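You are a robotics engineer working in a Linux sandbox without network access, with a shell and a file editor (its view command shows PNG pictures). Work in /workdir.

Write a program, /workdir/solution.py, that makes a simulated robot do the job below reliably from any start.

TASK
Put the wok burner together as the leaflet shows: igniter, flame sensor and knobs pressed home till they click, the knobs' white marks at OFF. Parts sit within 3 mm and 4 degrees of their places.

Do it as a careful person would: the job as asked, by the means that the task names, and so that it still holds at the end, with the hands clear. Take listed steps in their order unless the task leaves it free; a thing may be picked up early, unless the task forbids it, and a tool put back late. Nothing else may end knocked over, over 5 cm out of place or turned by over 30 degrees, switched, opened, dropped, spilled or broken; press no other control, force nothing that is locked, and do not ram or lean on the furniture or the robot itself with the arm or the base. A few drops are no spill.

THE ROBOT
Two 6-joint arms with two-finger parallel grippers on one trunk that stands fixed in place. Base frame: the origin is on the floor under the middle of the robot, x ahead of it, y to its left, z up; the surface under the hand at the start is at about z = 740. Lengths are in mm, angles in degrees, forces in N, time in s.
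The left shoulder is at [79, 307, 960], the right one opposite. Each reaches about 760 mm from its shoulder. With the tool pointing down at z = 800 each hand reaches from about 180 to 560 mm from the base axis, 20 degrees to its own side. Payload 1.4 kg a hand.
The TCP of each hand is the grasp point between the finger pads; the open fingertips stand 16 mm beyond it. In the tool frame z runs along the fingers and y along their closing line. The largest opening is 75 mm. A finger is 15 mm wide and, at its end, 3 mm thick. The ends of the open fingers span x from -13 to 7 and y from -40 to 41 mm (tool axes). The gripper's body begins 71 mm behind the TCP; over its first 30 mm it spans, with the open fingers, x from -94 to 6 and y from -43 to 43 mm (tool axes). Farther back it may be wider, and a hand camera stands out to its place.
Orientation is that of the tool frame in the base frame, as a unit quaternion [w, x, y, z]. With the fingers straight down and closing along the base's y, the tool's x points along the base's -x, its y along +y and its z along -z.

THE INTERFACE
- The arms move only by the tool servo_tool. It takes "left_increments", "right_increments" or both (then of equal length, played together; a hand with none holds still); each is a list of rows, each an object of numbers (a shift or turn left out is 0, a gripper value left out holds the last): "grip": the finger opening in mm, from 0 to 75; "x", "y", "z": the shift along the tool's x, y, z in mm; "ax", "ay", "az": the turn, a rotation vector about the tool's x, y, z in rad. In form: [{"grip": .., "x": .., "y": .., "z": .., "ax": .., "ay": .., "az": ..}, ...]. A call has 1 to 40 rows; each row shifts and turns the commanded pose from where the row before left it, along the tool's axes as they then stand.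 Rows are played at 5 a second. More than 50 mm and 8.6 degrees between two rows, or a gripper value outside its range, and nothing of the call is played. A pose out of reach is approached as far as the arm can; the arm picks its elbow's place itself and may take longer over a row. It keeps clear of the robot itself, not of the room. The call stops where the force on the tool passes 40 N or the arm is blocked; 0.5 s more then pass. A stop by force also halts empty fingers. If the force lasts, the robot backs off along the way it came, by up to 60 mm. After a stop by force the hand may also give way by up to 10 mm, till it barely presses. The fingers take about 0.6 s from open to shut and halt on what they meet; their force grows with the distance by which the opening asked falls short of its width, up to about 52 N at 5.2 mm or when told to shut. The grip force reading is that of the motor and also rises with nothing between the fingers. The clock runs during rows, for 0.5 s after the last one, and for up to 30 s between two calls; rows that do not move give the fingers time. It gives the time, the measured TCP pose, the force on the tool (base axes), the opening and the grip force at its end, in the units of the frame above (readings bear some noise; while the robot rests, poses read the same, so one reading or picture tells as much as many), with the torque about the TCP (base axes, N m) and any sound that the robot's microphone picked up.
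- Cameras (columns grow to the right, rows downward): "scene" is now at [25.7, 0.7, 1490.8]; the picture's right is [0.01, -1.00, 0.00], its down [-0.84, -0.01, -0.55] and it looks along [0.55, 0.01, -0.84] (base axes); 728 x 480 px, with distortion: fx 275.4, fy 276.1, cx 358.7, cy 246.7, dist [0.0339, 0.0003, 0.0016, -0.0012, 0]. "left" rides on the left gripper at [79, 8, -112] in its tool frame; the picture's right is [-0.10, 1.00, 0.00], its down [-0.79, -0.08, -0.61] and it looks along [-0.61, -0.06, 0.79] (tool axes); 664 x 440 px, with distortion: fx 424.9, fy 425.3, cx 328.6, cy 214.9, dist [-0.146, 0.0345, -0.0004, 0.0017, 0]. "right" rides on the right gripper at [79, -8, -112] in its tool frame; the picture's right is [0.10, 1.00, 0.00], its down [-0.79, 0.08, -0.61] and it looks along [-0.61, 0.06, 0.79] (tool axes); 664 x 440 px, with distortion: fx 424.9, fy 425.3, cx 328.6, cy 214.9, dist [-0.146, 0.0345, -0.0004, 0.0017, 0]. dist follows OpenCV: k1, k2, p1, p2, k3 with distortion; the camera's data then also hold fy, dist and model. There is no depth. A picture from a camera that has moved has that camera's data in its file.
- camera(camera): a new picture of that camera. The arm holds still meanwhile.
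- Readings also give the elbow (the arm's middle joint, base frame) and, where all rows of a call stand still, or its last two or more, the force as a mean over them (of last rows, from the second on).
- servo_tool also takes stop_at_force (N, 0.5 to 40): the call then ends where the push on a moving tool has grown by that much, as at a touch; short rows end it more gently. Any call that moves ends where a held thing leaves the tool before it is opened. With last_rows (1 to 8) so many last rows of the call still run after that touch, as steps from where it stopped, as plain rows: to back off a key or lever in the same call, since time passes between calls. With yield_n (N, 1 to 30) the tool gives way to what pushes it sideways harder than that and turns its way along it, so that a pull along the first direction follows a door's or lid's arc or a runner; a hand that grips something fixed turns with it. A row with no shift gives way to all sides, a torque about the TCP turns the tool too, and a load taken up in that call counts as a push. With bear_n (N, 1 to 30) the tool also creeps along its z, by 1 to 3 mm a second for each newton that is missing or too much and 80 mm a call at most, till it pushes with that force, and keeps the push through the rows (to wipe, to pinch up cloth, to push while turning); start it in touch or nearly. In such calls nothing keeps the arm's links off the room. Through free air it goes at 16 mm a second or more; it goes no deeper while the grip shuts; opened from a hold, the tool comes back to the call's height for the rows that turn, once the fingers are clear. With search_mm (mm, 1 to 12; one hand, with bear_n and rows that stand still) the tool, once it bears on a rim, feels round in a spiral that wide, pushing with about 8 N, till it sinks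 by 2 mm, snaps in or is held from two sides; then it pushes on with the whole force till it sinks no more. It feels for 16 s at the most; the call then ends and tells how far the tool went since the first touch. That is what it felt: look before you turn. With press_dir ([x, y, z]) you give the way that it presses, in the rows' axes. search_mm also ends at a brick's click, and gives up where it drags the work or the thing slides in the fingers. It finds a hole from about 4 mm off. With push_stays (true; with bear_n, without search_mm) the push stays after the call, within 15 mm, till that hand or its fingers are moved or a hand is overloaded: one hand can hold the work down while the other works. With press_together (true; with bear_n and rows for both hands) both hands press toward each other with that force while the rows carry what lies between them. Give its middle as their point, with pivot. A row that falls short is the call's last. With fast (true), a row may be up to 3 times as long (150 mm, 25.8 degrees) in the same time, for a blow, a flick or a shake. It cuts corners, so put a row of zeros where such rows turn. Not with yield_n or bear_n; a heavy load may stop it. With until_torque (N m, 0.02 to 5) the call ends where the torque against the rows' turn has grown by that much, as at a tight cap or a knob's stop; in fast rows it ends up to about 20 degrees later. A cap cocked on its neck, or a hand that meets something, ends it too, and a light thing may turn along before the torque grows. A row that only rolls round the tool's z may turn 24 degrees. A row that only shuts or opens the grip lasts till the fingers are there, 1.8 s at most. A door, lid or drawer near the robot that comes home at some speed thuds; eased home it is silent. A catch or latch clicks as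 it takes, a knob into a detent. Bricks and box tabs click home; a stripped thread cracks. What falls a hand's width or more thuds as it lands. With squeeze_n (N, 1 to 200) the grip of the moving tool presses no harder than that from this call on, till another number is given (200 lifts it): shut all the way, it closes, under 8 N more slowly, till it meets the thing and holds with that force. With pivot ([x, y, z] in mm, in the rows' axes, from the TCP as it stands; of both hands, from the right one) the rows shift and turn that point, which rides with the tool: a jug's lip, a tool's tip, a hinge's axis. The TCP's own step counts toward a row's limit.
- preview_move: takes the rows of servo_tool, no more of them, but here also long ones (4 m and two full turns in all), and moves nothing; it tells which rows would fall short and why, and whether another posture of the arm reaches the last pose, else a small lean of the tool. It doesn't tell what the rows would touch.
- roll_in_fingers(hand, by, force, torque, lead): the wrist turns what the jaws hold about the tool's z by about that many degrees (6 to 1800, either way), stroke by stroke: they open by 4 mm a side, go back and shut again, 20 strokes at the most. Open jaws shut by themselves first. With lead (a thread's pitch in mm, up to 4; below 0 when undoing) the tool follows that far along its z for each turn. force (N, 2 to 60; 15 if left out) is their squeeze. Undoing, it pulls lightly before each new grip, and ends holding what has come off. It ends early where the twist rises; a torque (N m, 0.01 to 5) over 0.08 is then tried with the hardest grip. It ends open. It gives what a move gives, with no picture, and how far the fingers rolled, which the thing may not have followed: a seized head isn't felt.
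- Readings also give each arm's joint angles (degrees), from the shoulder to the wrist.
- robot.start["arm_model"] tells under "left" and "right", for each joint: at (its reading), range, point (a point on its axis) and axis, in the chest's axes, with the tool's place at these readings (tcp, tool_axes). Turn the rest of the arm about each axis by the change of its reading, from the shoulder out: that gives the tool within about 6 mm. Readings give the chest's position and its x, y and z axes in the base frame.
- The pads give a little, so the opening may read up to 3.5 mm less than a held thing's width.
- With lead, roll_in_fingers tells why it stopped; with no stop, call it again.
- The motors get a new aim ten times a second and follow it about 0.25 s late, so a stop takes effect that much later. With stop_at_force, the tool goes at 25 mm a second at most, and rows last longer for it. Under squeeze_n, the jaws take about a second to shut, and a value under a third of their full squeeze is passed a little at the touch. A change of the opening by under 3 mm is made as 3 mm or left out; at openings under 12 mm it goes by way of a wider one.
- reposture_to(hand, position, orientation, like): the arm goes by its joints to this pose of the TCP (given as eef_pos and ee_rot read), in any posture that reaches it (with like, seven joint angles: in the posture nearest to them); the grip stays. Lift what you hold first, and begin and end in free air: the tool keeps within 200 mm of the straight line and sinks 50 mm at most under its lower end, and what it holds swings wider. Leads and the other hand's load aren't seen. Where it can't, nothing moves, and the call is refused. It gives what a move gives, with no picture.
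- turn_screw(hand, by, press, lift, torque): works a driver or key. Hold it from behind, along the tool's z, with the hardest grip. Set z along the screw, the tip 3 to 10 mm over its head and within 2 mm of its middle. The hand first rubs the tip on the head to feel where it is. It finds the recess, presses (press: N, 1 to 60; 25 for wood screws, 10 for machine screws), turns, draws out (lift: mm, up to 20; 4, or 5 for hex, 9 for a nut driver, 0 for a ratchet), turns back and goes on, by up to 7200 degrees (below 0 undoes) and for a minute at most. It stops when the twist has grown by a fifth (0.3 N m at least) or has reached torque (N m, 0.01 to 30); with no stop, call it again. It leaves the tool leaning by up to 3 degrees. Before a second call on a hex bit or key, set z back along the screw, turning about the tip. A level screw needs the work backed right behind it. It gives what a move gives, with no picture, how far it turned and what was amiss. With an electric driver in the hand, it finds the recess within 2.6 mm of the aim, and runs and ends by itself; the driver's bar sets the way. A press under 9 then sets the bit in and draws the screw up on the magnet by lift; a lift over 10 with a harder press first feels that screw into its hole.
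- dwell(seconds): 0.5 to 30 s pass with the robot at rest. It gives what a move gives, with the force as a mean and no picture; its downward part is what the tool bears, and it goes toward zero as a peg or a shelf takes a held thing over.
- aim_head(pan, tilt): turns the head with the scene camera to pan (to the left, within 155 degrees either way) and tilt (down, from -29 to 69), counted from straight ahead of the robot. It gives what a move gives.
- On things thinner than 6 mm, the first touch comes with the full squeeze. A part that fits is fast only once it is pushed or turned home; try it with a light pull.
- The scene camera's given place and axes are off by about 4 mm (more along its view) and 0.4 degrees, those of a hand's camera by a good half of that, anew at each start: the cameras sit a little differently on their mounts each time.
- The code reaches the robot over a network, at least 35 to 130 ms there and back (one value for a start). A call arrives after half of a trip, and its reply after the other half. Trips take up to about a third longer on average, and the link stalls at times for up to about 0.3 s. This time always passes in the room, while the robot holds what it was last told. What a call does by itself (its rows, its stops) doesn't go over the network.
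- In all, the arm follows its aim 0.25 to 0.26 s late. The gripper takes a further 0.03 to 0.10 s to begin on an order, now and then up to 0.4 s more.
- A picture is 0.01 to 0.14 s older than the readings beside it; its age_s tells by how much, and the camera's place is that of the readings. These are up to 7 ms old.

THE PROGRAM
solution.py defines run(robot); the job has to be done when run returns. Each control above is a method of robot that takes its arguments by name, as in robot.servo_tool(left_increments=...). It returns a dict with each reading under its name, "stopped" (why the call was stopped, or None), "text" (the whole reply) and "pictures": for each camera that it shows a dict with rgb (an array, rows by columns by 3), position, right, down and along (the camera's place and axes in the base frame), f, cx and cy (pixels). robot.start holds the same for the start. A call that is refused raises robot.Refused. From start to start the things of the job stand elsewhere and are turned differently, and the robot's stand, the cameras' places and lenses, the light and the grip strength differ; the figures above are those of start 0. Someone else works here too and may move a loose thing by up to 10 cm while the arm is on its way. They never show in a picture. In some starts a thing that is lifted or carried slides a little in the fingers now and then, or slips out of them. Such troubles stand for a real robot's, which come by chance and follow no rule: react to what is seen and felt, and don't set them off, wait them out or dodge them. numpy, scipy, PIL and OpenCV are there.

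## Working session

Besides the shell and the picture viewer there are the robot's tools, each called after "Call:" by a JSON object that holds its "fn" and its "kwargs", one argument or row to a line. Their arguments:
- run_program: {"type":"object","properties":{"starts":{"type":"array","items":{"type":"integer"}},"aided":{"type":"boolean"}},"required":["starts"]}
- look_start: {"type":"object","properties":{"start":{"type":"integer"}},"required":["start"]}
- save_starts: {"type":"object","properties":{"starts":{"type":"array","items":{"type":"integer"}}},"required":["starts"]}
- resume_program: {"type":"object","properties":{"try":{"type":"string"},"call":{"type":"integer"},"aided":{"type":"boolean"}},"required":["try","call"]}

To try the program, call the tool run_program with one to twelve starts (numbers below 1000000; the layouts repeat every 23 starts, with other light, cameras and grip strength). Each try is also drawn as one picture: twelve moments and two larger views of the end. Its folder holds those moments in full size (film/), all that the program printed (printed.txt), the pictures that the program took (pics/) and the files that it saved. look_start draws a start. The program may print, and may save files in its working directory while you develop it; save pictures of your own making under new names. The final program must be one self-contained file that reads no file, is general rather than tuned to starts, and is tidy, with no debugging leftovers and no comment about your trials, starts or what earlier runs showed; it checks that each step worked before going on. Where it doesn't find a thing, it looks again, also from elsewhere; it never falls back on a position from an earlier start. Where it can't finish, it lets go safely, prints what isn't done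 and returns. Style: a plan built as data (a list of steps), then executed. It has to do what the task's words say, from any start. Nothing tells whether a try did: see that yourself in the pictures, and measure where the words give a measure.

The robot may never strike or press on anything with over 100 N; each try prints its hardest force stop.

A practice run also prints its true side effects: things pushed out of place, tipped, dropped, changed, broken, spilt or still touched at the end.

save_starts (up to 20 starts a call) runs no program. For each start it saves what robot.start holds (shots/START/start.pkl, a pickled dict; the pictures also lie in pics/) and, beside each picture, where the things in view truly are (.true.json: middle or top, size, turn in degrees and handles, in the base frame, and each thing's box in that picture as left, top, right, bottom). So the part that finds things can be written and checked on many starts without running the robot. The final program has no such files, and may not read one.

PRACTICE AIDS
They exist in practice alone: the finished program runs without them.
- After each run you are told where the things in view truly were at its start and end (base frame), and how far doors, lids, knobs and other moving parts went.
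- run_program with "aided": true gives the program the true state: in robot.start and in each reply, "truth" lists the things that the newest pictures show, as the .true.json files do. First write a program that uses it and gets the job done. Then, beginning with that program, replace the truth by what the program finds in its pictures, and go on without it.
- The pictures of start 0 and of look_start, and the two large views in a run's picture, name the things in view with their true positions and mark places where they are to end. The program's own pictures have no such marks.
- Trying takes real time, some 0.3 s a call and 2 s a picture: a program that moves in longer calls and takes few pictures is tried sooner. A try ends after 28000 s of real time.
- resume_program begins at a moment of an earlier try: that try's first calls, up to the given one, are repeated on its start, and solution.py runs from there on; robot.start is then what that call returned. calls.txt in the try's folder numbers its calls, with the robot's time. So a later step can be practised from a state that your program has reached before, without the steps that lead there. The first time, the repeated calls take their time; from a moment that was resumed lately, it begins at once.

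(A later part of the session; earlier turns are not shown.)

```bash
cd /workdir && cat src/a_math.py src/b_solids.py src/c_models.py
```

```text
import functools
import itertools
import math
from collections import namedtuple

import cv2
import numpy as np
from scipy.sparse.csgraph import shortest_path
from scipy.spatial import ConvexHull
from scipy.spatial.transform import Rotation

# Lengths are in mm and forces in N. A pose is a 4 x 4 matrix.
TABLE = 740.0
UP = np.array([0.0, 0.0, 1.0])


class Failed(Exception):
    """A step did not work out."""


# ---------------------------------------------------------------- poses

def rot(vector):
    return cv2.Rodrigues(np.asarray(vector, float))[0]


def rotvec(matrix):
    return Rotation.from_matrix(matrix[:3, :3]).as_rotvec()


def pose(place=(0, 0, 0), axes=None, yaw=0.0):
    out = np.eye(4)
    out[:3, :3] = rot(UP * math.radians(yaw)) if axes is None else axes
    out[:3, 3] = place
    return out


def inv(frame):
    axes = frame[:3, :3].T
    return pose(-axes @ frame[:3, 3], axes)


def apply(frame, points):
    return np.asarray(points, float) @ frame[:3, :3].T + frame[:3, 3]


def nudged(frame, twist):
    """The pose shifted by twist[:3] and turned about its own origin by twist[3:]."""
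    return pose(frame[:3, 3] + twist[:3], rot(twist[3:]) @ frame[:3, :3])


def shifted(frame, shift):
    return pose(frame[:3, 3] + shift, frame[:3, :3])


def gap(start, end):
    """The twist that nudges start to end."""
    return np.r_[end[:3, 3] - start[:3, 3], rotvec(end[:3, :3] @ start[:3, :3].T)]


def yaw_of(frame):
    return math.degrees(math.atan2(frame[1, 0], frame[0, 0]))


def tilt_of(frame):
    return math.degrees(math.acos(np.clip(frame[2, 2], -1, 1)))


def wrap(degrees):
    return (degrees + 180) % 360 - 180


def heading(degrees):
    return np.array([math.cos(math.radians(degrees)), math.sin(math.radians(degrees)), 0.0])


def unit(vectors):
    return vectors / np.maximum(np.linalg.norm(vectors, axis=-1, keepdims=True), 1e-9)


def tool_pose(place, yaw, lean):
    """Fingers down, leaning by `lean` degrees towards the heading `yaw`, closing level."""
    axes = rot(UP * math.radians(yaw)) @ rot([0, -math.radians(lean), 0]) @ np.diag([-1.0, 1.0, -1.0])
    return pose(place, axes)


# ---------------------------------------------------------------- solids and their edges

BLACK, WARM, GREEN, WHITE, METAL, HIDDEN = range(6)


def edge_rows(points, along, face_a, face_b, rounding, look):
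    """Edge samples: point, direction, normals of the two faces, rounding radius, look."""
    count = len(points)
    columns = [np.broadcast_to(v, (count, 3)) for v in (points, along, face_a, face_b)]
    return np.c_[np.hstack(columns), np.full(count, rounding), np.full(count, look)]


def spread(length):
    count = int(3 + 1.31 * math.sqrt(length))
    return (np.arange(count)[:, None] + 0.5) / count


class Tube:
    """An upright cylinder, hollow if it has a bore."""

    def __init__(self, radius, low, high, look, bore=0.0, at=(0, 0), rounding=0.8):
        self.radius, self.low, self.high, self.bore = radius, low, high, bore
        self.look, self.rounding, self.at = look, rounding, np.array([*at, 0.0])

    def edges(self):
        rows = []
        for radius, side in ((self.radius, 1), (self.bore, -1)):
            if radius:
                turn = 2 * np.pi * spread(50 * radius)
                out = np.c_[np.cos(turn), np.sin(turn), 0 * turn]
                for height, face in ((self.high, UP), (self.low, -UP)):
                    rows.append(edge_rows(self.at + radius * out + height * UP, np.cross(UP, out),
                                          side * out, face, self.rounding, self.look))
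        return np.vstack(rows)

    def flanks(self, eye):
        """The two lines where the wall turns away from the eye."""
        towards = (eye - self.at) * [1, 1, 0]
        cosine = min(self.radius / max(np.linalg.norm(towards), 1e-6), 0.999)
        towards = unit(towards)
        heights = self.low + 1 + (self.high - self.low - 2) * spread(self.high - self.low)
        rows = []
        for side in (1, -1):
            out = cosine * towards + side * math.sqrt(1 - cosine ** 2) * np.cross(UP, towards)
            rows.append(edge_rows(self.at + self.radius * out + heights * UP, UP, unit(out + 0.2 * towards),
                                  unit(out - 0.2 * towards), 0.0, self.look))
        return np.vstack(rows)

    def blocks(self, points, eye):
        """Which lines from the points to the eye pass through the solid."""
        start, way = points - self.at, eye - points
        rise = np.where(np.abs(way[:, 2]) < 1e-6, 1e-6, way[:, 2])
        ends = np.sort((np.array([self.low, self.high]) - start[:, 2:]) / rise[:, None], axis=1).clip(0, 1)
        a, b, c = (way[:, :2] ** 2).sum(1) + 1e-9, (start * way)[:, :2].sum(1), (start[:, :2] ** 2).sum(1)
        t = np.c_[ends, np.clip(-b / a, ends[:, 0], ends[:, 1])]
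        square = a[:, None] * t * t + 2 * b[:, None] * t + c[:, None]
        return (ends[:, 1] > ends[:, 0]) & (square.min(1) < self.radius ** 2) & (square.max(1) > self.bore ** 2)

    def distance(self, points):
        local = points - self.at
        radial = np.hypot(local[:, 0], local[:, 1])
        sideways = np.maximum(radial - self.radius, self.bore - radial if self.bore else -np.inf)
        return np.maximum(sideways, np.maximum(local[:, 2] - self.high, self.low - local[:, 2]))


class Hull:
    """A convex solid around some corners."""

    def __init__(self, corners, look, rounding=0.8):
        self.corners, self.look, self.rounding = np.asarray(corners, float), look, rounding
        self.hull = ConvexHull(self.corners)
        self.planes = self.hull.equations[np.unique(self.hull.equations.round(4), axis=0, return_index=True)[1]]

    def edges(self):
        rows = {}
        for face, corners in enumerate(self.hull.simplices):
            for k, other in enumerate(self.hull.neighbors[face]):
                one, two = self.hull.equations[[face, other], :3]
                ends = tuple(sorted(np.delete(corners, k)))
                if one @ two < 0.995:
                    a, b = self.corners[list(ends)]
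                    points = a + (b - a) * (0.06 + 0.88 * spread(np.linalg.norm(b - a)))
                    rows[ends] = edge_rows(points, unit(b - a), one, two, self.rounding, self.look)
        return np.vstack([rows[ends] for ends in sorted(rows)])

    def blocks(self, points, eye):
        height = points @ self.planes[:, :3].T + self.planes[:, 3]
        slope = (eye - points) @ self.planes[:, :3].T
        cross = -height / np.where(np.abs(slope) < 1e-9, 1e-9, slope)
        return np.where(slope < -1e-9, cross, 0).max(1).clip(0) < np.where(slope >= -1e-9, cross, 1).min(1).clip(None, 1)

    def distance(self, points):
        return (points @ self.planes[:, :3].T + self.planes[:, 3]).max(1)


def box(half_x, half_y, low, high, look, frame=np.eye(4), rounding=0.8):
    corners = list(itertools.product((-half_x, half_x), (-half_y, half_y), (low, high)))
    return Hull(apply(frame, corners), look, rounding)


def stroke(corners, facing, look):
    """The border of a flat patch; seen from the side that it faces, the patch lies on the left."""
    corners, rows = np.asarray(corners, float), []
    for a, b in zip(corners, corners[1:]):
        along = unit(b - a)
        out = unit(np.cross(along, facing))
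        points = a + (b - a) * (0.05 + 0.9 * spread(np.linalg.norm(b - a)))
        rows.append(edge_rows(points, along, unit(0.01 * out + facing), unit(0.01 * out - facing), 0.0, look))
    return np.vstack(rows)


def rectangle(x0, x1, y0, y1, height, look):
    return stroke([(x, y, height) for x, y in ((x0, y0), (x1, y0), (x1, y1), (x0, y1), (x0, y0))], UP, look)


Contour = namedtuple("Contour", "place along out look is_outline")


class Shape:
    """Solids and painted borders that belong together, true to within `tolerance`."""

    def __init__(self, solids, borders=(), tolerance=0.15):
        self.solids, self.tolerance = solids, tolerance
        shown = [solid for solid in solids if solid.look != HIDDEN]
        self.tubes = [solid for solid in shown if isinstance(solid, Tube) and solid.high - solid.low > 4]
        self.rows = np.vstack([solid.edges() for solid in shown] + list(borders))
        self.points = np.vstack([solid.edges() for solid in solids] + list(borders))[:, :3]
        self.middle = (self.points.min(0) + self.points.max(0)) / 2
        self.reach = np.linalg.norm(self.points - self.middle, axis=1).max() + 3
        self.top = self.points[:, 2].max()

    def contour(self, frame, others=()):
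        """The edge points that an eye at the origin sees of the shape at `frame`, among other placed shapes."""
        eye = inv(frame)[:3, 3]
        rows = np.vstack([self.rows] + [tube.flanks(eye) for tube in self.tubes])
        point, along, one, two = (rows[:, k:k + 3] for k in (0, 3, 6, 9))
        sight, look = unit(eye - point), rows[:, 13].astype(int)
        facing = np.c_[(one * sight).sum(1), (two * sight).sum(1)]
        is_outline = facing.min(1) < 0.08
        middle, out = unit(one + two), unit(np.cross(along, sight))
        out *= np.where((out * middle).sum(1) < 0, -1, 1)[:, None]
        bulge = np.where(is_outline[:, None], out, middle)
        place = point + rows[:, 12:13] * (bulge - middle / np.maximum((one * middle).sum(1), 0.3)[:, None])
        before, beside = apply(frame, point + 0.5 * bulge + 0.8 * sight), apply(frame, point + 1.5 * out)
        keep = np.flatnonzero((facing.max(1) > 0.03) & (np.abs((along * sight).sum(1)) < 0.95))
        for other, other_frame in [(self, frame), *others]:
            back = inv(other_frame)
            keep = keep[~other.blocks(apply(back, before[keep]), back[:3, 3])]
            is_outline[keep] &= ~other.blocks(apply(back, 3 * beside[keep]), back[:3, 3], look[keep])
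        return Contour(apply(frame, place[keep]), along[keep] @ frame[:3, :3].T, out[keep] @ frame[:3, :3].T,
                       look[keep], (is_outline & (look != METAL))[keep])

    def blocks(self, points, eye, looks=None):
        """Which lines from the points to the eye meet a solid (of their own look, if looks are given)."""
        way = eye - points
        t = (((self.middle - points) * way).sum(1) / (way * way).sum(1)).clip(0, 1)
        near = np.linalg.norm(points + t[:, None] * way - self.middle, axis=1) < self.reach
        out = np.zeros(len(points), bool)
        for solid in self.solids:
            asked = near if looks is None else near & (looks == solid.look)
            if asked.any():
                out[asked] |= solid.blocks(points[asked], eye)
        return out

    def distance(self, points):
        return min(solid.distance(points).min() for solid in self.solids)


def clearance(shape, frame, other, other_frame):
    """Roughly the gap between two placed shapes; below zero where they overlap."""
    relative = inv(other_frame) @ frame
    apart = np.linalg.norm(apply(relative, shape.middle) - other.middle) - shape.reach - other.reach
    if apart > 10:
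        return apart
    return min(other.distance(apply(relative, shape.points)), shape.distance(apply(inv(relative), other.points)))


# ---------------------------------------------------------------- the things of the job and the hand

PLATE = 70.0
BASE_HALF = np.array([130.0, 145.0, 0.0])
BURNER = np.array([0.0, 30.0, 0.0])
SLOTS = [pose(BURNER + 105 * heading(turn) + PLATE * UP, yaw=turn) for turn in (45, 135, 225, 315)]
SPINDLES = [pose((x, -110, 74)) for x in (-55, 55)]
BASE = Shape([box(*BASE_HALF[:2], 10, PLATE - 0.3, HIDDEN), Tube(20, PLATE, 77, METAL, 0, BURNER[:2], 1.5),
              Tube(9.8, PLATE, 82, WHITE, 6.2, (-72, 30)), Tube(9.8, PLATE, 82, WARM, 6.2, (72, 30))]
             + [box(18.5, 9.5, 0, 16, BLACK, slot) for slot in SLOTS]
             + [Tube(4, 74, 86, WARM, 0, spindle[:2, 3]) for spindle in SPINDLES]
             + [Tube(9, PLATE, 74, METAL, 0, spindle[:2, 3]) for spindle in SPINDLES],
             [rectangle(x, x + 99.3, -138, -72.7, PLATE, WHITE) for x in (-121.2, 21.9)])

TRAY_HALF, TRAY_FLOOR, TRAY_TO_EDGE = np.array([135.0, 159.5]), 4.0, 205.0
TRAY = Shape([box(130, 155, 0, TRAY_FLOOR - 0.3, HIDDEN)]
             + [box(2, 155, 0, 9.5, HIDDEN, pose((x, 0, 0))) for x in (-132, 132)]
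             + [box(130, 2, 0, 9.5, HIDDEN, pose((0, y, 0))) for y in (-156.5, 156.5)],
             [rectangle(-135, 135, -159.5, 159.5, 10, GREEN)], tolerance=1.0)

# A grip: the width between the fingers, how low their tips go on the part, how far the tips reach past the spot that
# they hold, where that spot lies on the part, and the hand's headings that suit it.
Grip = namedtuple("Grip", "width floor depth spot turns", defaults=((0, 0), (0,)))
ANY_TURN, LENGTHWISE = tuple(range(0, 360, 15)), (0, 180)
SLOT_GRIP = Grip(19, 3.0, 9)

# A kind of part: `entry` is how deep it sinks into its seat, `clicks` whether it has to be pressed home, and `stored`
# its shape together with the holder that it stands in on the tray.
Kind = namedtuple("Kind", "name shape grips entry is_round clicks stored", defaults=(True, False, None))


def pin(name, look, tip):
    top = [Tube(4, 29, 31, METAL, rounding=0.3), Tube(tip, 31, 42, METAL)]
    return Kind(name, Shape([Tube(6, 0, 29, look), *top]), [Grip(12, 16, 8)], 12, clicks=True,
                stored=Shape([Tube(6, 11, 29, look), *top, Tube(10, 0, 12, METAL, 7)]))


IGNITER, SENSOR = pin("igniter", WHITE, 1.6), pin("flame sensor", WARM, 2.9)
BODY = Kind("burner body", Shape([Tube(52, 0, 15.5, METAL), Tube(52, 15.5, 16, WHITE, rounding=0.2),
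                                  Tube(37, 16, 23, METAL, 33), Tube(11, 16, 36, METAL, rounding=2)]),
            [Grip(22, 19, 9)], 7)
OUTER_CROWN = Kind("outer crown", Shape([Tube(52, 0, 17, WARM, 38)]), [Grip(14, 8, 5, (0, y)) for y in (-45, 45)], 7)
CAP_RING = Kind("outer cap ring", Shape([Tube(54, 7, 13, BLACK, 32.7), Tube(37, 0, 7, BLACK, 32.7)]),
                [Grip(21, 2, 7, (0, y)) for y in (-43.5, 43.5)], 7)
INNER_CROWN = Kind("inner crown", Shape([Tube(19, 0, 28, WARM, 12.4)]), [Grip(38, 15, 7)], 20)
INNER_CAP = Kind("inner cap", Shape([Tube(21, 7, 13.4, BLACK), Tube(11, 0, 7, BLACK)]), [Grip(42, 3.5, 7)], 7)
POST_AND_ARM = [box(14.8, 6, 0, 66, BLACK), Hull([(x, y, z) for x, heights in ((-14.8, (46.7, 66)), (-60, (56.5, 62.8)))
                                                  for z in heights for y in (-6, 6)], BLACK)]
SUPPORT = Kind("pan support", Shape(POST_AND_ARM),
               [Grip(12, 38, 16, (0, 0), LENGTHWISE), Grip(12, 43, 14, (-20, 0), LENGTHWISE)], 16, False,
               stored=Shape(POST_AND_ARM + [box(18.6, 9.7, 0, 16, METAL)]))
KNOB = Kind("knob", Shape([Tube(21, 0, 12.3, BLACK), box(6.4, 19.6, 10, 30, BLACK, rounding=2)],
                          [rectangle(-1.7, 1.7, 2.6, 18.6, 30, WHITE)]),
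            [Grip(13, 15, 9, (0, 0), (90, 270)), Grip(39, 17, 5, (0, 0), LENGTHWISE),
             Grip(42, 2.5, 6, (0, 0), ANY_TURN)], 12, False, True)

# A seat: the kind of part that belongs there, the kind that it rests on (None for the base), and its pose from there.
Seat = namedtuple("Seat", "kind on local")
SEATS = ([Seat(IGNITER, None, pose((-72, 30, PLATE))), Seat(SENSOR, None, pose((72, 30, PLATE))),
          Seat(BODY, None, pose(BURNER + PLATE * UP)), Seat(OUTER_CROWN, BODY, pose(16 * UP)),
          Seat(CAP_RING, OUTER_CROWN, pose(10 * UP)), Seat(INNER_CROWN, BODY, pose(16 * UP)),
          Seat(INNER_CAP, INNER_CROWN, pose(21 * UP))]
         + [Seat(SUPPORT, None, slot) for slot in SLOTS] + [Seat(KNOB, None, spindle) for spindle in SPINDLES])
BETWEEN_SPINDLES = [pose((0, -110, PLATE), yaw=turn) for turn in range(0, 360, 30)]

FINGERTIP = 15.5
# Levels of a finger in the tool frame: z, its far and near x, and its thickness.
FINGER = [(FINGERTIP, -4, 7, 2), (8, -11, 8, 3), (-18, -30, 9.2, 6.5), (-47, -55, 9.5, 19), (-72, -70, 10, 26)]
CARRIAGE = box(56, 68, -105, -54, BLACK, pose((-44, 0, 0)))
WRIST = box(45, 45, -220, -105, HIDDEN, pose((-44, 0, 0)))
CAMERA = box(22, 30, -26, 8, HIDDEN, pose((79, 0, -112), rot([0, -0.66, 0])))
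HAND = Shape([CARRIAGE, WRIST, CAMERA])


def finger_solids(opening, margin):
    return [Hull([(x, side * (opening / 2 + y), z + margin) for z, far, near, thick in levels
                  for x in (far - margin, near + margin) for y in (-margin, thick + margin)], BLACK)
            for side in (1, -1) for levels in (FINGER[:3], FINGER[2:])]


@functools.lru_cache(None)
def finger_bulk(opening):
    return Shape(finger_solids(opening, 0))


@functools.lru_cache(None)
def hand_shadow(opening):
    """What the hand hides from its own camera."""
    return Shape(finger_solids(opening, 1.2) + [CARRIAGE])


def finger_borders(opening):
    far = np.array([(-10.1, 0, 9), (-20.4, 0, -4), (-28.9, 0, -18), (-38.5, 0, -33)])
    near = np.array([(8.5, 1.5, 10), (8.2, 2.9, 5), (8.1, 5.3, -9), (9.2, 6.5, -18), (9.3, 12.8, -33)])
    borders = []
    for side in (1, -1):
        for corners, facing in [(near[::-side], (1, 0, 0))] + [(far[::side], (0, -side, 0))] * (opening > 25):
            borders.append(stroke((corners + [0, opening / 2, 0]) * [1, side, 1], facing, BLACK))
    return Shape([], borders)


def grip_pose(grip, turn, lean):
    """The tool's pose in the frame of the part that it holds."""
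    tool = tool_pose((0, 0, 0), turn, lean)
    spot = apply(tool, (1.5 - 0.42 * grip.depth, 0, FINGERTIP - grip.depth))
    lowest = apply(tool, (FINGER[0][2], 0, FINGERTIP))
    return shifted(tool, (*(grip.spot - spot[:2]), grip.floor - lowest[2]))
```

```bash
cd /workdir && cat src/d_picture.py src/e_belief.py src/f_arm.py
```

```text
# ---------------------------------------------------------------- pictures (all poses are in the camera's frame)

Fit = namedtuple("Fit", "frame information pull score count evidence")


def tints(colour):
    """Lightness, warmth and greenness."""
    red, green, blue = np.moveaxis(colour, -1, 0)
    total = red + green + blue + 30
    return np.stack([np.log(total), (red - blue) / total, (green - np.maximum(red, blue)) / total], axis=-1)


def likeness(look, inside, outside):
    """From 0 to 1: how well the tints on both sides suit the outline of a thing of that look."""
    light, warm, green = np.moveaxis(inside - outside, -1, 0)
    white = np.where(outside[..., 2] > 0.05, np.minimum(-15 * green, 5 * light + 1.7), np.maximum(5 * light, -3 * light))
    return np.select([look == BLACK, look == WARM, look == GREEN], [-4 * light, 12 * warm, 25 * green], white).clip(0, 1)


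class Picture:
    def __init__(self, shot):
        self.rgb = cv2.GaussianBlur(np.asarray(shot["rgb"], np.float32), (0, 0), 0.6)
        self.focal = np.array([shot["f"], shot.get("fy", shot["f"])])
        self.centre = np.array([shot["cx"], shot["cy"]])
        self.dist = np.asarray(shot.get("dist", np.zeros(5)), float)
        self.size = np.array(self.rgb.shape[1::-1])
        self.tints = tints(self.rgb)
        self.free = np.pad(np.ones(self.size[::-1] - 4, np.uint8), 2)

    def project(self, points):
        depth = np.maximum(points[..., 2], 1e-3)
        x, y = np.clip(points[..., 0] / depth, -1.3, 1.3), np.clip(points[..., 1] / depth, -1.0, 1.0)
        k1, k2, p1, p2, k3 = self.dist
        r = x * x + y * y
        scale = 1 + r * (k1 + r * (k2 + r * k3))
        return np.stack([x * scale + 2 * p1 * x * y + p2 * (r + 2 * x * x),
                         y * scale + p1 * (r + 2 * y * y) + 2 * p2 * x * y], axis=-1) * self.focal + self.centre

    def contains(self, points, margin=4):
        pixels = self.project(points)
        return ((pixels > margin) & (pixels < self.size - 1 - margin)).all(-1) & (points[..., 2] > 20)

    def mask(self, shape, frame):
        for solid in shape.solids:
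            pixels = self.project(apply(frame, solid.edges()[:, :3]))
            cv2.fillConvexPoly(self.free, cv2.convexHull(pixels.astype(np.int32)), 0)

    def rate(self, shape, frame, twists, depth):
        """How well the colours `depth` inside and outside of the shape's outline suit each nudge of the frame."""
        contour = shape.contour(frame)
        chosen = np.flatnonzero(contour.is_outline)
        chosen = chosen[::len(chosen) // 70 + 1]
        look, turns = contour.look[chosen], Rotation.from_rotvec(twists[:, 3:]).as_matrix()
        found, free = [], 1
        for side in (-1, 1):
            arms = contour.place[chosen] + side * depth * contour.out[chosen] - frame[:3, 3]
            pixels = self.project(arms @ turns.transpose(0, 2, 1) + (frame[:3, 3] + twists[:, :3])[:, None])
            u, v = np.moveaxis((pixels + 0.5).clip(0, self.size - 1).astype(int), -1, 0)
            found.append(self.tints[v, u])
            free = free * self.free[v, u]
        coloured = np.maximum(found[0][..., 1] / 0.1, found[0][..., 2] / 0.04)
        own = np.select([look == WARM, look == GREEN], [found[0][..., 1] / 0.1, 1], 2 - coloured).clip(0, 1)
        return (likeness(look, *found) * own * free).sum(1) / np.maximum(free.sum(1), 0.6 * len(chosen) + 1)

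    def slopes(self, contour, origin):
        """For each edge point: its pixel, its outward normal, and how far a twist moves it along that normal."""
        pixels = self.project(contour.place)
        moves = np.stack([self.project(contour.place + 0.1 * axis) - pixels for axis in np.eye(3)], axis=2) / 0.1
        normals = unit(np.einsum("nij,nj->ni", moves, contour.along)[:, ::-1] * [-1, 1])
        slopes = np.einsum("ni,nij->nj", normals, moves)
        side = np.where((slopes * contour.out).sum(1) < 0, -1, 1)[:, None]
        return pixels, normals * side, np.c_[slopes, np.cross(contour.place - origin, slopes)] * side

    def nearest_edges(self, contour, pixels, normals, scale):
        """Along each normal: the offset of the most likely edge, and how likely it is."""
        steps = np.arange(-int(3 * scale) - 3, int(3 * scale) + 4.0)
        line = pixels[:, None] + steps[:, None] * normals[:, None]
        aside = 1.3 * normals[:, None, ::-1] * [-1, 1]
        strips = [cv2.remap(self.rgb, (line + k * aside).astype(np.float32), None, cv2.INTER_LINEAR,
                            borderMode=cv2.BORDER_REPLICATE) for k in (-1, 0, 1)]
        colour = sum(strips) / 3
        step = np.linalg.norm(colour[:, 1:-3] - colour[:, 3:-1], axis=2)
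        sideways = np.linalg.norm(strips[0] - strips[2], axis=2)[:, 2:-2]
        contrast = np.maximum(step - 0.7 * sideways, 0) ** 2 / (colour.mean(2)[:, 2:-2] + 12)
        suits = likeness(contour.look[:, None], tints(colour[:, :-4]), tints(colour[:, 4:]))
        match = contrast / (contrast + 1.5) * np.where(contour.is_outline[:, None], suits, 0.4)
        before, here, after = step[:, :-2], step[:, 1:-1], step[:, 2:]
        offsets = steps[3:-3] + (0.5 * (before - after) / np.minimum(before - 2 * here + after, -1e-6)).clip(-0.5, 0.5)
        weights = match[:, 1:-1] * (here >= before) * (here > after) * np.exp(-0.5 * (offsets / scale) ** 2)
        best = np.arange(len(pixels)), weights.argmax(1)
        return offsets[best], weights[best]

    def visible(self, shape, frame, others):
        contour = shape.contour(frame, others)
        keep = self.contains(contour.place)
        return Contour(*(column[keep] for column in contour))

    def fit(self, shape, expected, covariance, others, frame, scale):
        """Draws the shape from `frame` onto the edges, first from `scale` pixels away, mindful of what was expected."""
        drawn = None
        for scale in [*np.geomspace(scale, 1.3, 2 + int(2.5 * math.log(scale))), 1.3]:
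            if drawn is None or np.abs(gap(drawn, frame) * [1, 1, 1, 50, 50, 50]).max() > 1:
                drawn, contour = frame, self.visible(shape, frame, others)
            if len(contour.place) < 8:
                return Fit(frame, np.zeros((6, 6)), np.zeros(6), 0.0, 0, 0.0)
            moved = contour._replace(place=apply(frame @ inv(drawn), contour.place))
            pixels, normals, slopes = self.slopes(moved, frame[:3, 3])
            offsets, weights = self.nearest_edges(contour, pixels, normals, scale)
            trust = weights / (0.5 * scale ** 2 + shape.tolerance ** 2 * (slopes[:, :3] ** 2).sum(1))
            information = slopes.T @ (slopes * trust[:, None])
            pull = slopes.T @ (trust * offsets) + information @ gap(expected, frame)
            twist = covariance @ np.linalg.solve(np.eye(6) + information @ covariance, pull)
            frame = nudged(expected, twist)
        found, count = np.minimum(weights / 0.5, 1), contour.is_outline.sum()
        return Fit(frame, information, pull - information @ twist, found[contour.is_outline].sum() / (count + 2), count,
                   found.sum())

    def follow(self, shape, expected, covariance, others):
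        """The best fit near the expected pose; where that is vague, poses are tried at random first."""
        slopes = self.slopes(self.visible(shape, expected, others), expected[:3, 3])[2]
        doubt = math.sqrt(((slopes @ covariance) * slopes).sum() / max(len(slopes), 1))
        fits = [self.fit(shape, expected, covariance, others, expected, np.clip(1.5 * doubt, 2, 8))]
        if doubt > 2 and fits[0].score < 0.8:
            values, vectors = np.linalg.eigh(covariance)
            draws = np.random.default_rng(0).normal(0, 1.4, (2500, 6))
            twists = (draws * np.sqrt(values.clip(0))) @ vectors.T
            scale = np.clip(0.4 * doubt, 3, 6)
            ratings = self.rate(shape, expected, twists, scale * expected[2, 3] / self.focal[0])
            for k in np.argsort(0.002 * (draws ** 2).sum(1) - ratings)[:3]:
                fits.append(self.fit(shape, expected, covariance, others, nudged(expected, twists[k]), scale))
        return max(fits, key=lambda fit: fit.evidence)


# ---------------------------------------------------------------- what is believed about poses

def sigmas(shift, turn):
    """Six standard deviations, from one or three in mm and one or three in degrees."""
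    return np.r_[np.broadcast_to(shift, 3), np.radians(np.broadcast_to(turn, 3))]


def carried(slopes, arm):
    """How a frame moves that rides at the offset `arm` on a frame that moves by `slopes`."""
    return np.vstack([slopes[:3] + np.cross(slopes[3:].T, arm).T, slopes[3:]])


def turned(frame):
    return np.kron(np.eye(2), frame[:3, :3])


class Belief:
    """A Kalman filter over the small corrections to every pose and to the arms' readings."""

    def __init__(self):
        self.mean, self.covariance = np.zeros(0), np.zeros((0, 0))

    def reserve(self, deviations):
        index = np.arange(len(deviations)) + len(self.mean)
        self.mean = np.r_[self.mean, np.zeros(len(index))]
        self.covariance = np.pad(self.covariance, (0, len(index)))
        self.fade(index, 0.0, deviations)
        return index

    def fade(self, index, kept, deviations):
        """Forgets all but the share `kept` of what is known about these corrections."""
        self.mean[index] *= kept
        self.covariance[index] *= kept
        self.covariance[:, index] *= kept
        self.covariance[index, index] += (1 - kept ** 2) * np.square(deviations)

    def learn(self, observe, fit, noise):
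        """Takes in a fit of the pose that observe() gives together with its slopes."""
        prior = self.mean
        for _ in range(3):
            frame, slopes = observe()
            spread = slopes @ self.covariance @ slopes.T + noise
            gain = self.covariance @ slopes.T @ np.linalg.inv(np.eye(6) + fit.information @ spread)
            self.mean = prior + gain @ (fit.pull - fit.information @ (gap(fit.frame, frame) + slopes @ (prior - self.mean)))
        covariance = self.covariance - gain @ fit.information @ slopes @ self.covariance
        self.covariance = (covariance + covariance.T) / 2

    def locate(self):
        """The root of all poses: the robot's base frame."""
        return np.eye(4), np.zeros((6, len(self.mean)))


class Thing:
    """A shape whose pose is estimated relative to what carries it."""

    def __init__(self, belief, shape, kind=None):
        self.belief, self.shape, self.kind = belief, shape, kind
        self.is_round = bool(kind and kind.is_round)
        self.index = belief.reserve(np.zeros(6))
        self.parent, self.anchor, self.score = None, np.eye(4), None
        self.was_seen = self.has_clicked = False

    def put(self, parent, anchor, deviations):
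        self.parent, self.anchor = parent, anchor
        self.belief.fade(self.index, 0.0, deviations)

    def local(self):
        return nudged(self.anchor, self.belief.mean[self.index])

    def locate(self):
        """The pose, and how it changes with the belief's corrections."""
        outer, slopes = self.parent.locate()
        frame = outer @ self.local()
        slopes = carried(slopes, frame[:3, 3] - outer[:3, 3])
        slopes[:, self.index] += turned(outer)
        return frame, slopes

    def frame(self):
        return self.locate()[0]

    def relative_to(self, other):
        (frame, slopes), (outer, outer_slopes) = self.locate(), other.locate()
        return inv(outer) @ frame, turned(outer).T @ (slopes - carried(outer_slopes, frame[:3, 3] - outer[:3, 3]))

    def attach(self, parent):
        change = np.eye(len(self.belief.mean))
        self.anchor, change[self.index] = self.relative_to(parent)
        self.parent = parent
        self.belief.mean[self.index] = 0
        self.belief.covariance = change @ self.belief.covariance @ change.T

    def loosen(self, deviations, about=(0, 0, 0)):
        """Allows for a move along and around the parent's axes, through the thing's own point `about`."""
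        moves = carried(np.diag(deviations), -self.local()[:3, :3] @ about)
        self.belief.covariance[np.ix_(self.index, self.index)] += moves @ moves.T


# ---------------------------------------------------------------- the arms

JOINTS = [0, 1, 3, 4, 5, 6]
STIFFNESS = np.array([80, 80, 80, 10, 10, 10.0]) * 1000
DRIFT = sigmas(1.0, 0.25)


def angle_about(axis, start, end):
    start, end = start - axis * (axis @ start), end - axis * (axis @ end)
    return math.atan2(np.linalg.det([axis, start, end]), start @ end)


class Chain:
    """Kinematics: a swivel, three parallel hinges, and two wrist joints whose axes meet."""

    def __init__(self, model, chest):
        self.at, self.limits = np.radians(model["at"])[JOINTS], np.radians(model["range"])[JOINTS]
        self.points = np.array(model["point"])[JOINTS] + chest
        self.axes = unit(np.array(model["axis"])[JOINTS])
        self.tool = pose(model["tcp"] + chest, Rotation.from_matrix(np.transpose(model["tool_axes"])).as_matrix())
        self.wrist = self.points[4] + self.axes[4] * (self.axes[4] @ (self.points[5] - self.points[4]))
        self.limits += np.radians([3, -3])
        self.limits[2, 0] = math.radians(20)

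    def forward(self, joints):
        """The tool's pose, and each joint's place and axis."""
        frame, points, axes = np.eye(4), [], []
        for point, axis, turn in zip(self.points, self.axes, joints - self.at):
            points.append(apply(frame, point))
            axes.append(frame[:3, :3] @ axis)
            turning = rot(axis * turn)
            frame = frame @ pose(point - turning @ point, turning)
        return frame @ self.tool, np.array(points), np.array(axes)

    def jacobian(self, joints):
        tool, points, axes = self.forward(joints)
        return np.c_[np.cross(axes, tool[:3, 3] - points), axes].T

    def weight(self, joints):
        """Roughly the torque in N m that the arm's own weight puts on each joint."""
        tool, points, axes = self.forward(joints)
        centres = [points[0], points[1:3].mean(0), points[2:4].mean(0), *points[3:5], apply(tool, (-44, 0, -100))]
        moments = np.cross(np.array(centres) - points[:, None], -UP) * np.array([0, 13, 10, 4, 4, 8])[:, None]
        return np.triu(np.einsum("ij,ikj->ik", axes, moments)).sum(1) / 1000

    def inverse(self, tool):
        """The joint angles for a pose, or None where it is out of reach."""
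        (swivel, hinge, _, _, side, roll), (foot, shoulder, elbow, knuckle) = self.axes, self.points[:4]
        motion, turns = tool @ inv(self.tool), np.zeros(6)
        wrist = apply(motion, self.wrist) - foot
        turns[0] = angle_about(swivel, self.wrist - foot, wrist)
        back = rot(-swivel * turns[0])
        rest = back @ motion[:3, :3]
        turns[4] = math.acos(np.clip(hinge @ rest @ roll, -1, 1)) * np.sign(angle_about(side, hinge, roll))
        turns[4] -= angle_about(side, hinge, roll)
        bent = rot(side * turns[4])
        pitch = angle_about(hinge, bent @ roll, rest @ roll)
        turns[5] = angle_about(roll, side, (rot(hinge * pitch) @ bent).T @ rest @ side)
        reach = foot + back @ wrist + rot(hinge * pitch) @ (knuckle - self.wrist) - shoulder
        upper, lower = elbow - shoulder, knuckle - elbow
        cosine = (reach @ reach - upper @ upper - lower @ lower) / (2 * math.sqrt((upper @ upper) * (lower @ lower)))
        if abs(cosine) > 1:
            return None
        turns[2] = math.acos(cosine) - angle_about(hinge, upper, lower)
        turns[1] = angle_about(hinge, upper + rot(hinge * turns[2]) @ lower, reach)
        turns[3] = pitch - turns[1] - turns[2]
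        joints = (self.at + turns + math.pi) % (2 * math.pi) - math.pi
        return joints if ((joints > self.limits[:, 0]) & (joints < self.limits[:, 1])).all() else None


class Arm:
    """One arm: its readings, the pose that it was last told (`aim`), and where its tool truly is."""

    def __init__(self, robot, belief, side):
        self.belief, self.side, self.load = belief, side, None
        self.chain = Chain(robot.start["arm_model"][side], np.array(robot.start["chest position"]))
        self.offsets = belief.reserve(np.radians(np.full(6, 1.3)))
        self.sag = belief.reserve(np.radians([0, 0.12, 0.15, 0.5, 0.5, 0]))
        self.drift = belief.reserve(DRIFT)
        self.joints = self.chain.at
        self.note(robot.start)
        self.aim = self.reading
        shot = robot.start["pictures"][side]
        axes = Rotation.from_matrix(np.c_[shot["right"], shot["down"], shot["along"]]).as_matrix()
        self.camera, self.fingers = Thing(belief, None), Thing(belief, None)
        self.camera.put(self, inv(self.reading) @ pose(shot["position"], axes), sigmas(2.0, 0.25))
        self.fingers.put(self, np.eye(4), np.zeros(6))

    def note(self, reply):
        turn = Rotation.from_quat(np.roll(reply[self.side + "_ee_rot"], -1))
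        self.reading = pose(reply[self.side + "_eef_pos"], turn.as_matrix())
        self.opening = max(reply[self.side + "_opening"], 0.0)
        before, self.joints = self.joints, np.radians(reply[self.side + "_joint angles"])[JOINTS]
        self.belief.fade(self.drift, math.exp(-np.linalg.norm(self.joints - before) / 0.5), DRIFT)
        self.bends = self.chain.jacobian(self.joints), self.chain.weight(self.joints)

    def error(self, joints, weight):
        """The motion that takes the tool from where it is read to where it is, at these joint angles."""
        bent = joints + self.belief.mean[self.offsets] + self.belief.mean[self.sag] * weight
        return self.chain.forward(bent)[0] @ inv(self.chain.forward(joints)[0])

    def locate(self):
        jacobian, weight = self.bends
        slopes = np.zeros((6, len(self.belief.mean)))
        slopes[:, self.offsets], slopes[:, self.sag], slopes[:, self.drift] = jacobian, jacobian * weight, np.eye(6)
        return nudged(self.error(self.joints, weight) @ self.reading, self.belief.mean[self.drift]), slopes

    def frame(self):
        return self.locate()[0]

    def reading_for(self, tool):
        """What the readings will be when the tool is truly at this pose."""
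        joints = self.chain.inverse(tool)
        joints = self.joints if joints is None else joints
        return inv(self.error(joints, self.chain.weight(joints))) @ tool

    def leaning(self, reading, force):
        """The aim that makes the soft joints push with this force while the tool stays at that reading."""
        joints = self.chain.inverse(reading)
        joints = self.joints if joints is None else joints
        bent = joints + self.chain.jacobian(joints)[:3].T @ force / STIFFNESS
        return self.chain.forward(bent)[0] @ inv(self.chain.forward(joints)[0]) @ reading

    def outward(self, place):
        """The heading from the arm's foot to a place."""
        away = place - self.chain.points[0]
        return math.degrees(math.atan2(away[1], away[0]))

    def in_reach(self, reading):
        """The pose, moved towards or away from the arm's foot, or else turned a little, till it is in reach."""
        outward = heading(self.outward(reading[:3, 3]))
        turns = [0 * UP] + [size * axis for size in (0.1, 0.25) for axis in (np.cross(outward, UP), UP, -UP)]
        for turn, way in itertools.product(turns, sorted(range(-300, 300, 2), key=abs)):
            moved = nudged(reading, np.r_[way * outward, turn])
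            if self.chain.inverse(moved) is not None:
                return moved
        raise Failed("a pose is out of reach")

    def nearest(self, tool):
        """The pose or one close to it that the tool can truly take; None if there is none."""
        outward = heading(self.outward(tool[:3, 3]))
        near = (shifted(tool, way * outward) for way in (0, -3, 3, -6, -10, -15, -20))
        return next((moved for moved in near if self.chain.inverse(self.reading_for(moved)) is not None), None)
```

```bash
cd /workdir && cat src/g_motion.py src/h_scene.py
```

```text
# ---------------------------------------------------------------- moving

TRAVEL_HEIGHT = TABLE + 165


def eased(pose_at, step):
    """Poses along pose_at(0..1), at most `step` mm apart, with a gentle start and end."""
    samples = [pose_at(share) for share in np.linspace(0, 1, 9)]
    gaps = np.array([gap(a, b) for a, b in zip(samples, samples[1:])])
    length = 8 * max(np.linalg.norm(gaps[:, :3], axis=1).max() / step, np.linalg.norm(gaps[:, 3:], axis=1).max() / 0.12)
    count = max(1, math.ceil(1.57 * length))
    return [pose_at((1 - math.cos(math.pi * k / count)) / 2) for k in range(1, count + 1)]


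def between(start, end):
    twist = gap(start, end)
    return lambda share: nudged(start, share * twist)


class Mover:
    """Drives both arms."""

    def __init__(self, robot, belief):
        self.robot, self.parked = robot, set()
        self.arms = [Arm(robot, belief, side) for side in ("left", "right")]

    def send(self, rows):
        reply = self.robot.servo_tool(**{arm.side + "_increments": rows[arm] for arm in rows})
        for arm in self.arms:
            arm.note(reply)
        for arm in rows:
            if arm.load and any(sound in str(reply.get("heard")) for sound in ("snap", "click")):
                arm.load.has_clicked = True
        self.parked -= set(rows)
        if reply["stopped"]:
            for arm in rows:
                arm.aim = arm.reading
            raise Failed(f"a move was stopped: {reply['stopped']}")

    def play(self, paths):
        """Takes one arm or both through equally long lists of aims."""
        for first in range(0, max(map(len, paths.values())), 40):
            rows = {arm: [] for arm in paths}
            for arm, path in paths.items():
                for aim in path[first:first + 40]:
                    step, arm.aim = inv(arm.aim) @ aim, aim
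                    rows[arm].append(dict(zip(("x", "y", "z", "ax", "ay", "az"), np.r_[step[:3, 3], rotvec(step)].tolist())))
            self.send(rows)

    def grip(self, arm, opening):
        self.send({arm: [{"grip": float(opening)}]})

    def glide(self, arm, aim, step=6):
        self.play({arm: eased(between(arm.aim, aim), step)})

    def relax(self, arm):
        """Takes the strain off an arm that touches something."""
        self.glide(arm, arm.reading, 12)

    def steer(self, arm, tool, tolerance=0.8):
        """Brings the tool to a pose near by, against the joints' friction."""
        for _ in range(10):
            error = gap(arm.frame(), tool)
            if math.hypot(*error[:2]) < tolerance and abs(error[2]) < 2 * tolerance and np.linalg.norm(error[3:]) < 0.015:
                return
            if np.linalg.norm(gap(arm.reading, arm.aim)[:3]) > (30 if arm.load else 15):
                self.relax(arm)
                raise Failed("the hand is held up")
            self.glide(arm, arm.in_reach(nudged(arm.aim, error * (1 if np.linalg.norm(error[:3]) > 3 else 0.7))))
        if np.linalg.norm(gap(arm.frame(), tool)[:3]) > 6:
            raise Failed("the hand does not get there")

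    def travel(self, arm, tool):
        """Goes up, over everything on the table, and down to the pose."""
        points = np.vstack([HAND.points, finger_bulk(round(arm.opening)).points])
        if arm.load:
            points = np.vstack([points, apply(arm.load.local(), arm.load.shape.points)])

        def raised(aim):
            return arm.in_reach(shifted(aim, max(TRAVEL_HEIGHT - apply(aim, points)[:, 2].min(), 0) * UP))

        def straight(start, end):
            return eased(lambda share: arm.in_reach(between(start, end)(share)), 30) + [end]

        droop = np.clip(arm.aim[2, 3] - arm.reading[2, 3], 0, 20) if arm.load else 0
        goal = arm.in_reach(shifted(arm.reading_for(tool), droop * UP))
        if math.hypot(*gap(arm.aim, goal)[:2]) < 12 and np.linalg.norm(gap(arm.aim, goal)[3:]) < 0.15:
            path = straight(arm.aim, goal)
        else:
            ends = raised(arm.aim), raised(goal)
            first, last = (arm.chain.inverse(end) for end in ends)
            across = eased(lambda share: raised(arm.chain.forward(first + share * (last - first))[0]), 40)
            path = straight(arm.aim, ends[0]) + across + [ends[1]] + straight(ends[1], goal)
        self.play({arm: path})
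        if not arm.load and np.linalg.norm(gap(arm.reading, arm.aim)[:3]) > 12:
            arm.aim = arm.reading

    def park(self, arm):
        if arm not in self.parked:
            foot = arm.chain.points[0]
            self.travel(arm, tool_pose((foot[0] + 220, 1.42 * foot[1], TABLE + 250), 20 * np.sign(foot[1]), 15))
            self.parked.add(arm)

    def make_way_for(self, arm):
        for other in self.arms:
            if other is not arm:
                self.park(other)


# ---------------------------------------------------------------- seeing

SEEN, SURE = 0.5, 0.75
# Where to look, from a tray's middle, and how far the hand is turned.
FIRST_VIEWS = [(-70, 0, 0), (80, 70, -20), (80, -70, 20)]
LATER_VIEWS = [(220, 70, -15), (220, -70, 15), (-110, 0, 0), (0, 170, 0), (0, -170, 0), (300, 0, 0)]
SLIDING = sigmas((2, 0.3, 3), (2, 6, 2))
LYING_FLAT = sigmas((30, 30, 0.3), (0.2, 0.2, 15))


def sight_noise(shape, frame):
    """How far a fit may be off as a whole, because the shape is not quite true."""
    sight, turn = unit(frame[:3, 3]), shape.tolerance / shape.reach
    noise = np.diag(np.repeat([shape.tolerance ** 2, turn ** 2], 3))
    noise[:3, :3] += np.outer(sight, sight) * (turn * np.linalg.norm(frame[:3, 3])) ** 2
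    return noise


class Scene:
    """The things that have been found, kept up to date from the hands' cameras."""

    def __init__(self, robot):
        self.robot, self.belief = robot, Belief()
        self.mover = Mover(robot, self.belief)
        self.things, self.trays, self.base = [], [], Thing(self.belief, BASE)
        self.parts = [Thing(self.belief, seat.kind.stored or seat.kind.shape, seat.kind) for seat in SEATS]

    def floor(self, places):
        """The height of the table or tray at these places."""
        heights = np.full(len(places), TABLE)
        for tray in self.trays:
            inside = (np.abs(apply(inv(tray.frame()), places)[:, :2]) < TRAY_HALF).all(1)
            heights[inside] = TABLE + TRAY_FLOOR
        return heights

    def site_frame(self, site):
        return pose(site.on.frame()[:3, 3], self.base.frame()[:3, :3]) @ site.local

    def surroundings(self, arm, but=None):
        to_camera = inv(arm.camera.frame())
        return ([(hand_shadow(round(arm.opening)), inv(arm.camera.local()))]
                + [(shape, to_camera @ other.frame()) for other in self.mover.arms if other is not arm
                   for shape in (HAND, hand_shadow(round(other.opening)))]
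                + [(thing.shape, to_camera @ thing.frame()) for thing in self.things if thing is not but])

    def fit(self, picture, arm, thing, others):
        expected, slopes = thing.relative_to(arm.camera)
        covariance = slopes @ self.belief.covariance @ slopes.T + sight_noise(thing.shape, expected)
        return picture.follow(thing.shape, expected, covariance, others)

    def learn(self, arm, thing, fit):
        self.belief.learn(lambda: thing.relative_to(arm.camera), fit, sight_noise(thing.shape, fit.frame))

    def track(self, picture, arm, thing, others, least=SEEN):
        fit = self.fit(picture, arm, thing, others)
        thing.score = fit.score if fit.count >= 10 else None
        if fit.count >= 10 and fit.score > least:
            self.learn(arm, thing, fit)

    def track_load(self, picture, arm):
        """A held part counts as fast in the fingers unless the picture is clearly against that."""
        part, others = arm.load, self.surroundings(arm, arm.load)
        about = inv(part.local())[:3, 3]
        part.loosen(sigmas((0.15, 0.1, 0.15), 0.4), about)
        fit, covariance = self.fit(picture, arm, part, others), self.belief.covariance.copy()
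        part.loosen(SLIDING, about)
        slid = self.fit(picture, arm, part, others)
        if slid.evidence > 1.2 * fit.evidence + 5:
            fit = slid
        else:
            self.belief.covariance = covariance
        part.score = fit.score
        self.learn(arm, part, fit)

    def look(self, arm, gripping=False):
        """Takes a picture and updates all that it shows."""
        picture = Picture(self.robot.camera(camera=arm.side)["pictures"][arm.side])
        picture.mask(*self.surroundings(arm)[0])
        if arm.load:
            self.track_load(picture, arm)
        elif not gripping:
            arm.fingers.shape = finger_borders(arm.opening)
            self.track(picture, arm, arm.fingers, [], SURE)
        to_camera, in_view = inv(arm.camera.frame()), []
        for thing in self.things:
            if not isinstance(thing.parent, Arm):
                thing.score = None
                points = apply(to_camera @ thing.frame(), thing.shape.points)
                points = points[picture.contains(points)]
                if len(points) > 10:
                    in_view.append(((1 / points[:, 2]).sum(), thing))
        for _, thing in sorted(in_view, key=lambda pair: -pair[0]):
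            if thing.parent is self.belief:
                thing.loosen(sigmas((0.15, 0.15, 0), (0, 0, 3 / thing.shape.reach)))
            self.track(picture, arm, thing, self.surroundings(arm, thing))
        return picture

    def look_at(self, arm, place, distance, turn=0):
        """Looks at a place from about that far, as steeply as the arm can."""
        spot = apply(arm.camera.local(), distance * unit(np.array([0, -0.1, 1])))
        for lean in range(0, 60, 5):
            tool = tool_pose((0, 0, 0), arm.outward(place) + turn, lean)
            tool[:3, 3] = place - apply(tool, spot)
            tool[2, 3] = max(tool[2, 3], TRAVEL_HEIGHT)
            if arm.chain.inverse(tool) is not None:
                break
        self.mover.travel(arm, tool)
        return self.look(arm)

    def guesses(self, picture, arm, shape, centre, radius, turns):
        """Upright poses around the centre at which the picture's colours suit the shape, best first."""
        to_camera, step = inv(arm.camera.frame()), np.clip(shape.reach / 13, 2.5, 8)
        places = np.mgrid[-radius:radius:step, -radius:radius:step, 0:1].reshape(3, -1).T + centre
        places[:, 2] = TABLE if shape.reach > 100 else self.floor(places)
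        on_table = places[:, 0] > min([tray.frame()[0, 3] - TRAY_TO_EDGE for tray in self.trays], default=0)
        places = places[on_table & picture.contains(apply(to_camera, places + shape.middle[2] * UP))]
        tiles, rated = (places[:, :2] - centre[:2] + radius) // (50 * step) @ [100, 1], []
        for tile in np.unique(tiles):
            spots = places[tiles == tile]
            twists = np.c_[(spots - spots.mean(0)) @ to_camera[:3, :3].T, 0 * spots]
            for turn in turns:
                ratings = picture.rate(shape, to_camera @ pose(spots.mean(0), yaw=turn), twists, 0.9 * step)
                rated += [(ratings[k], spots[k], turn) for k in np.argsort(-ratings)[:25] if ratings[k] > 0.35]
        kept = []
        for _, spot, turn in sorted(rated, key=lambda entry: -entry[0]):
            if all(np.linalg.norm(spot - other) > 3 * step or abs(wrap(turn - its)) > 30 for other, its in kept):
                kept.append((spot, turn))
                yield pose(spot, yaw=turn)

    def is_taken(self, shape, frame):
        """Whether the shape would stand inside a known thing."""
        return any(clearance(shape, frame, thing.shape, thing.frame()) < -2.5 or (
            shape is thing.shape and np.linalg.norm(gap(frame, thing.frame())[:3]) < 0.6 * shape.reach)
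            for thing in self.things if (thing.shape is TRAY) == (shape is TRAY))

    def weigh(self, picture, arm, thing, guess):
        """Fits a thing from a guess in the camera's frame; gives how convincing that is, and the fit."""
        shape, place = thing.shape, arm.camera.frame() @ guess
        level = pose((*place[:2, 3], TABLE if shape.reach > 100 else self.floor(place[None, :3, 3])[0]), yaw=yaw_of(place))
        thing.put(self.belief, level, LYING_FLAT * [1, 1, 1, 1, 1, not thing.is_round])
        expected, slopes = thing.relative_to(arm.camera)
        covariance = slopes @ self.belief.covariance @ slopes.T + sight_noise(shape, expected)
        fit = picture.fit(shape, expected, covariance, self.surroundings(arm), guess, 12 if shape is TRAY else 5)
        if fit.count < 0.55 * shape.contour(fit.frame).is_outline.sum():
            return 0.0, fit
        return (fit.score + picture.rate(shape, fit.frame, np.zeros((1, 6)), 1.5 + shape.reach / 100)[0]) / 2, fit

    def search(self, picture, arm, things, centre, radius):
        """Seeks things in the picture, around the centre; those that are there join the known things, best first."""
        options, to_camera = [], inv(arm.camera.frame())
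        for shape, thing in {thing.shape: thing for thing in things}.items():
            turns = [0] if thing.is_round else range(0, 180 if shape is TRAY else 360, 6 if shape.reach > 100 else 12)
            guesses = (guess for guess in self.guesses(picture, arm, shape, centre, radius, turns)
                       if not self.is_taken(shape, guess))
            guesses = list(itertools.islice(guesses, 2 + 4 * sum(other.shape is shape for other in things)))
            if thing.kind is KNOB:
                guesses += [guess @ pose(yaw=180) for guess in guesses]
            options += [(*self.weigh(picture, arm, thing, to_camera @ guess), shape) for guess in guesses]
        for rating, fit, shape in sorted(options, key=lambda option: -option[0]):
            thing = next((thing for thing in things if thing.shape is shape and thing not in self.things), None)
            if thing and rating > SEEN and not self.is_taken(shape, arm.camera.frame() @ fit.frame):
                thing.score, fit = self.weigh(picture, arm, thing, fit.frame)
                is_astray = thing.kind not in (None, KNOB) and not thing.was_seen and thing.anchor[2, 3] == TABLE
                if thing.score > SURE + 0.1 * is_astray:
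                    thing.was_seen = True
                    self.learn(arm, thing, fit)
                    self.things.append(thing)

    def seek(self, wanted, place, distance, turn=0):
        """Looks at a place with the nearer hand, and searches there for those of the things that are not known."""
        middle = np.mean([tray.frame()[1, 3] for tray in self.trays]) if len(self.trays) == 2 else 0
        arm = self.mover.arms[int(place[1] < middle)]
        self.mover.make_way_for(arm)
        if arm.opening > 2:
            self.mover.grip(arm, 0)
        picture = self.look_at(arm, np.array([*place[:2], TABLE]), distance, turn)
        self.search(picture, arm, [thing for thing in wanted if thing not in self.things],
                    np.array([*place[:2], 0]), 0.5 * distance)

    def find_large(self, thing, near):
        for shift in ((0, 0), (0, 110), (0, -110), (90, 0), (-90, 0)):
            self.seek([thing], np.add(near, shift), 480)
            if thing in self.things:
                return
        raise Failed("the base or a tray is nowhere to be seen")

    def tray_views(self, tray, views):
        return [(tray.frame()[:2, 3] + (x, y), 370, turn) for x, y, turn in views]

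    def survey(self):
        """Finds the trays, the base, and the parts that are in plain view."""
        for arm in self.mover.arms:
            tray = Thing(self.belief, TRAY)
            self.find_large(tray, arm.chain.points[0][:2] + (420, 40))
            self.trays.append(tray)
        self.find_large(self.base, np.mean([tray.frame()[:2, 3] for tray in self.trays], axis=0) + (140, -1))
        for tray in self.trays[::-1]:
            for view in self.tray_views(tray, FIRST_VIEWS):
                self.seek(self.parts, *view)

    def find(self, parts):
        """Gives those of the parts whose place is known; looks where they last were, and all around, for at least one."""
        views = [(part.frame()[:2, 3] + (0, y), 330, turn) for part in parts if part.was_seen
                 for y, turn in ((0, 0), (60, -25), (-60, 25))]
        for more in (LATER_VIEWS[:3], FIRST_VIEWS + LATER_VIEWS[3:]):
            views += [view for tray in self.trays[::-1] for view in self.tray_views(tray, more)]
        for view in views:
            if any(part in self.things for part in parts):
                break
            self.seek(self.parts, *view)
        known = [part for part in parts if part in self.things]
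        if not known:
            raise Failed(f"the {parts[0].kind.name} is nowhere to be seen")
        return known
```

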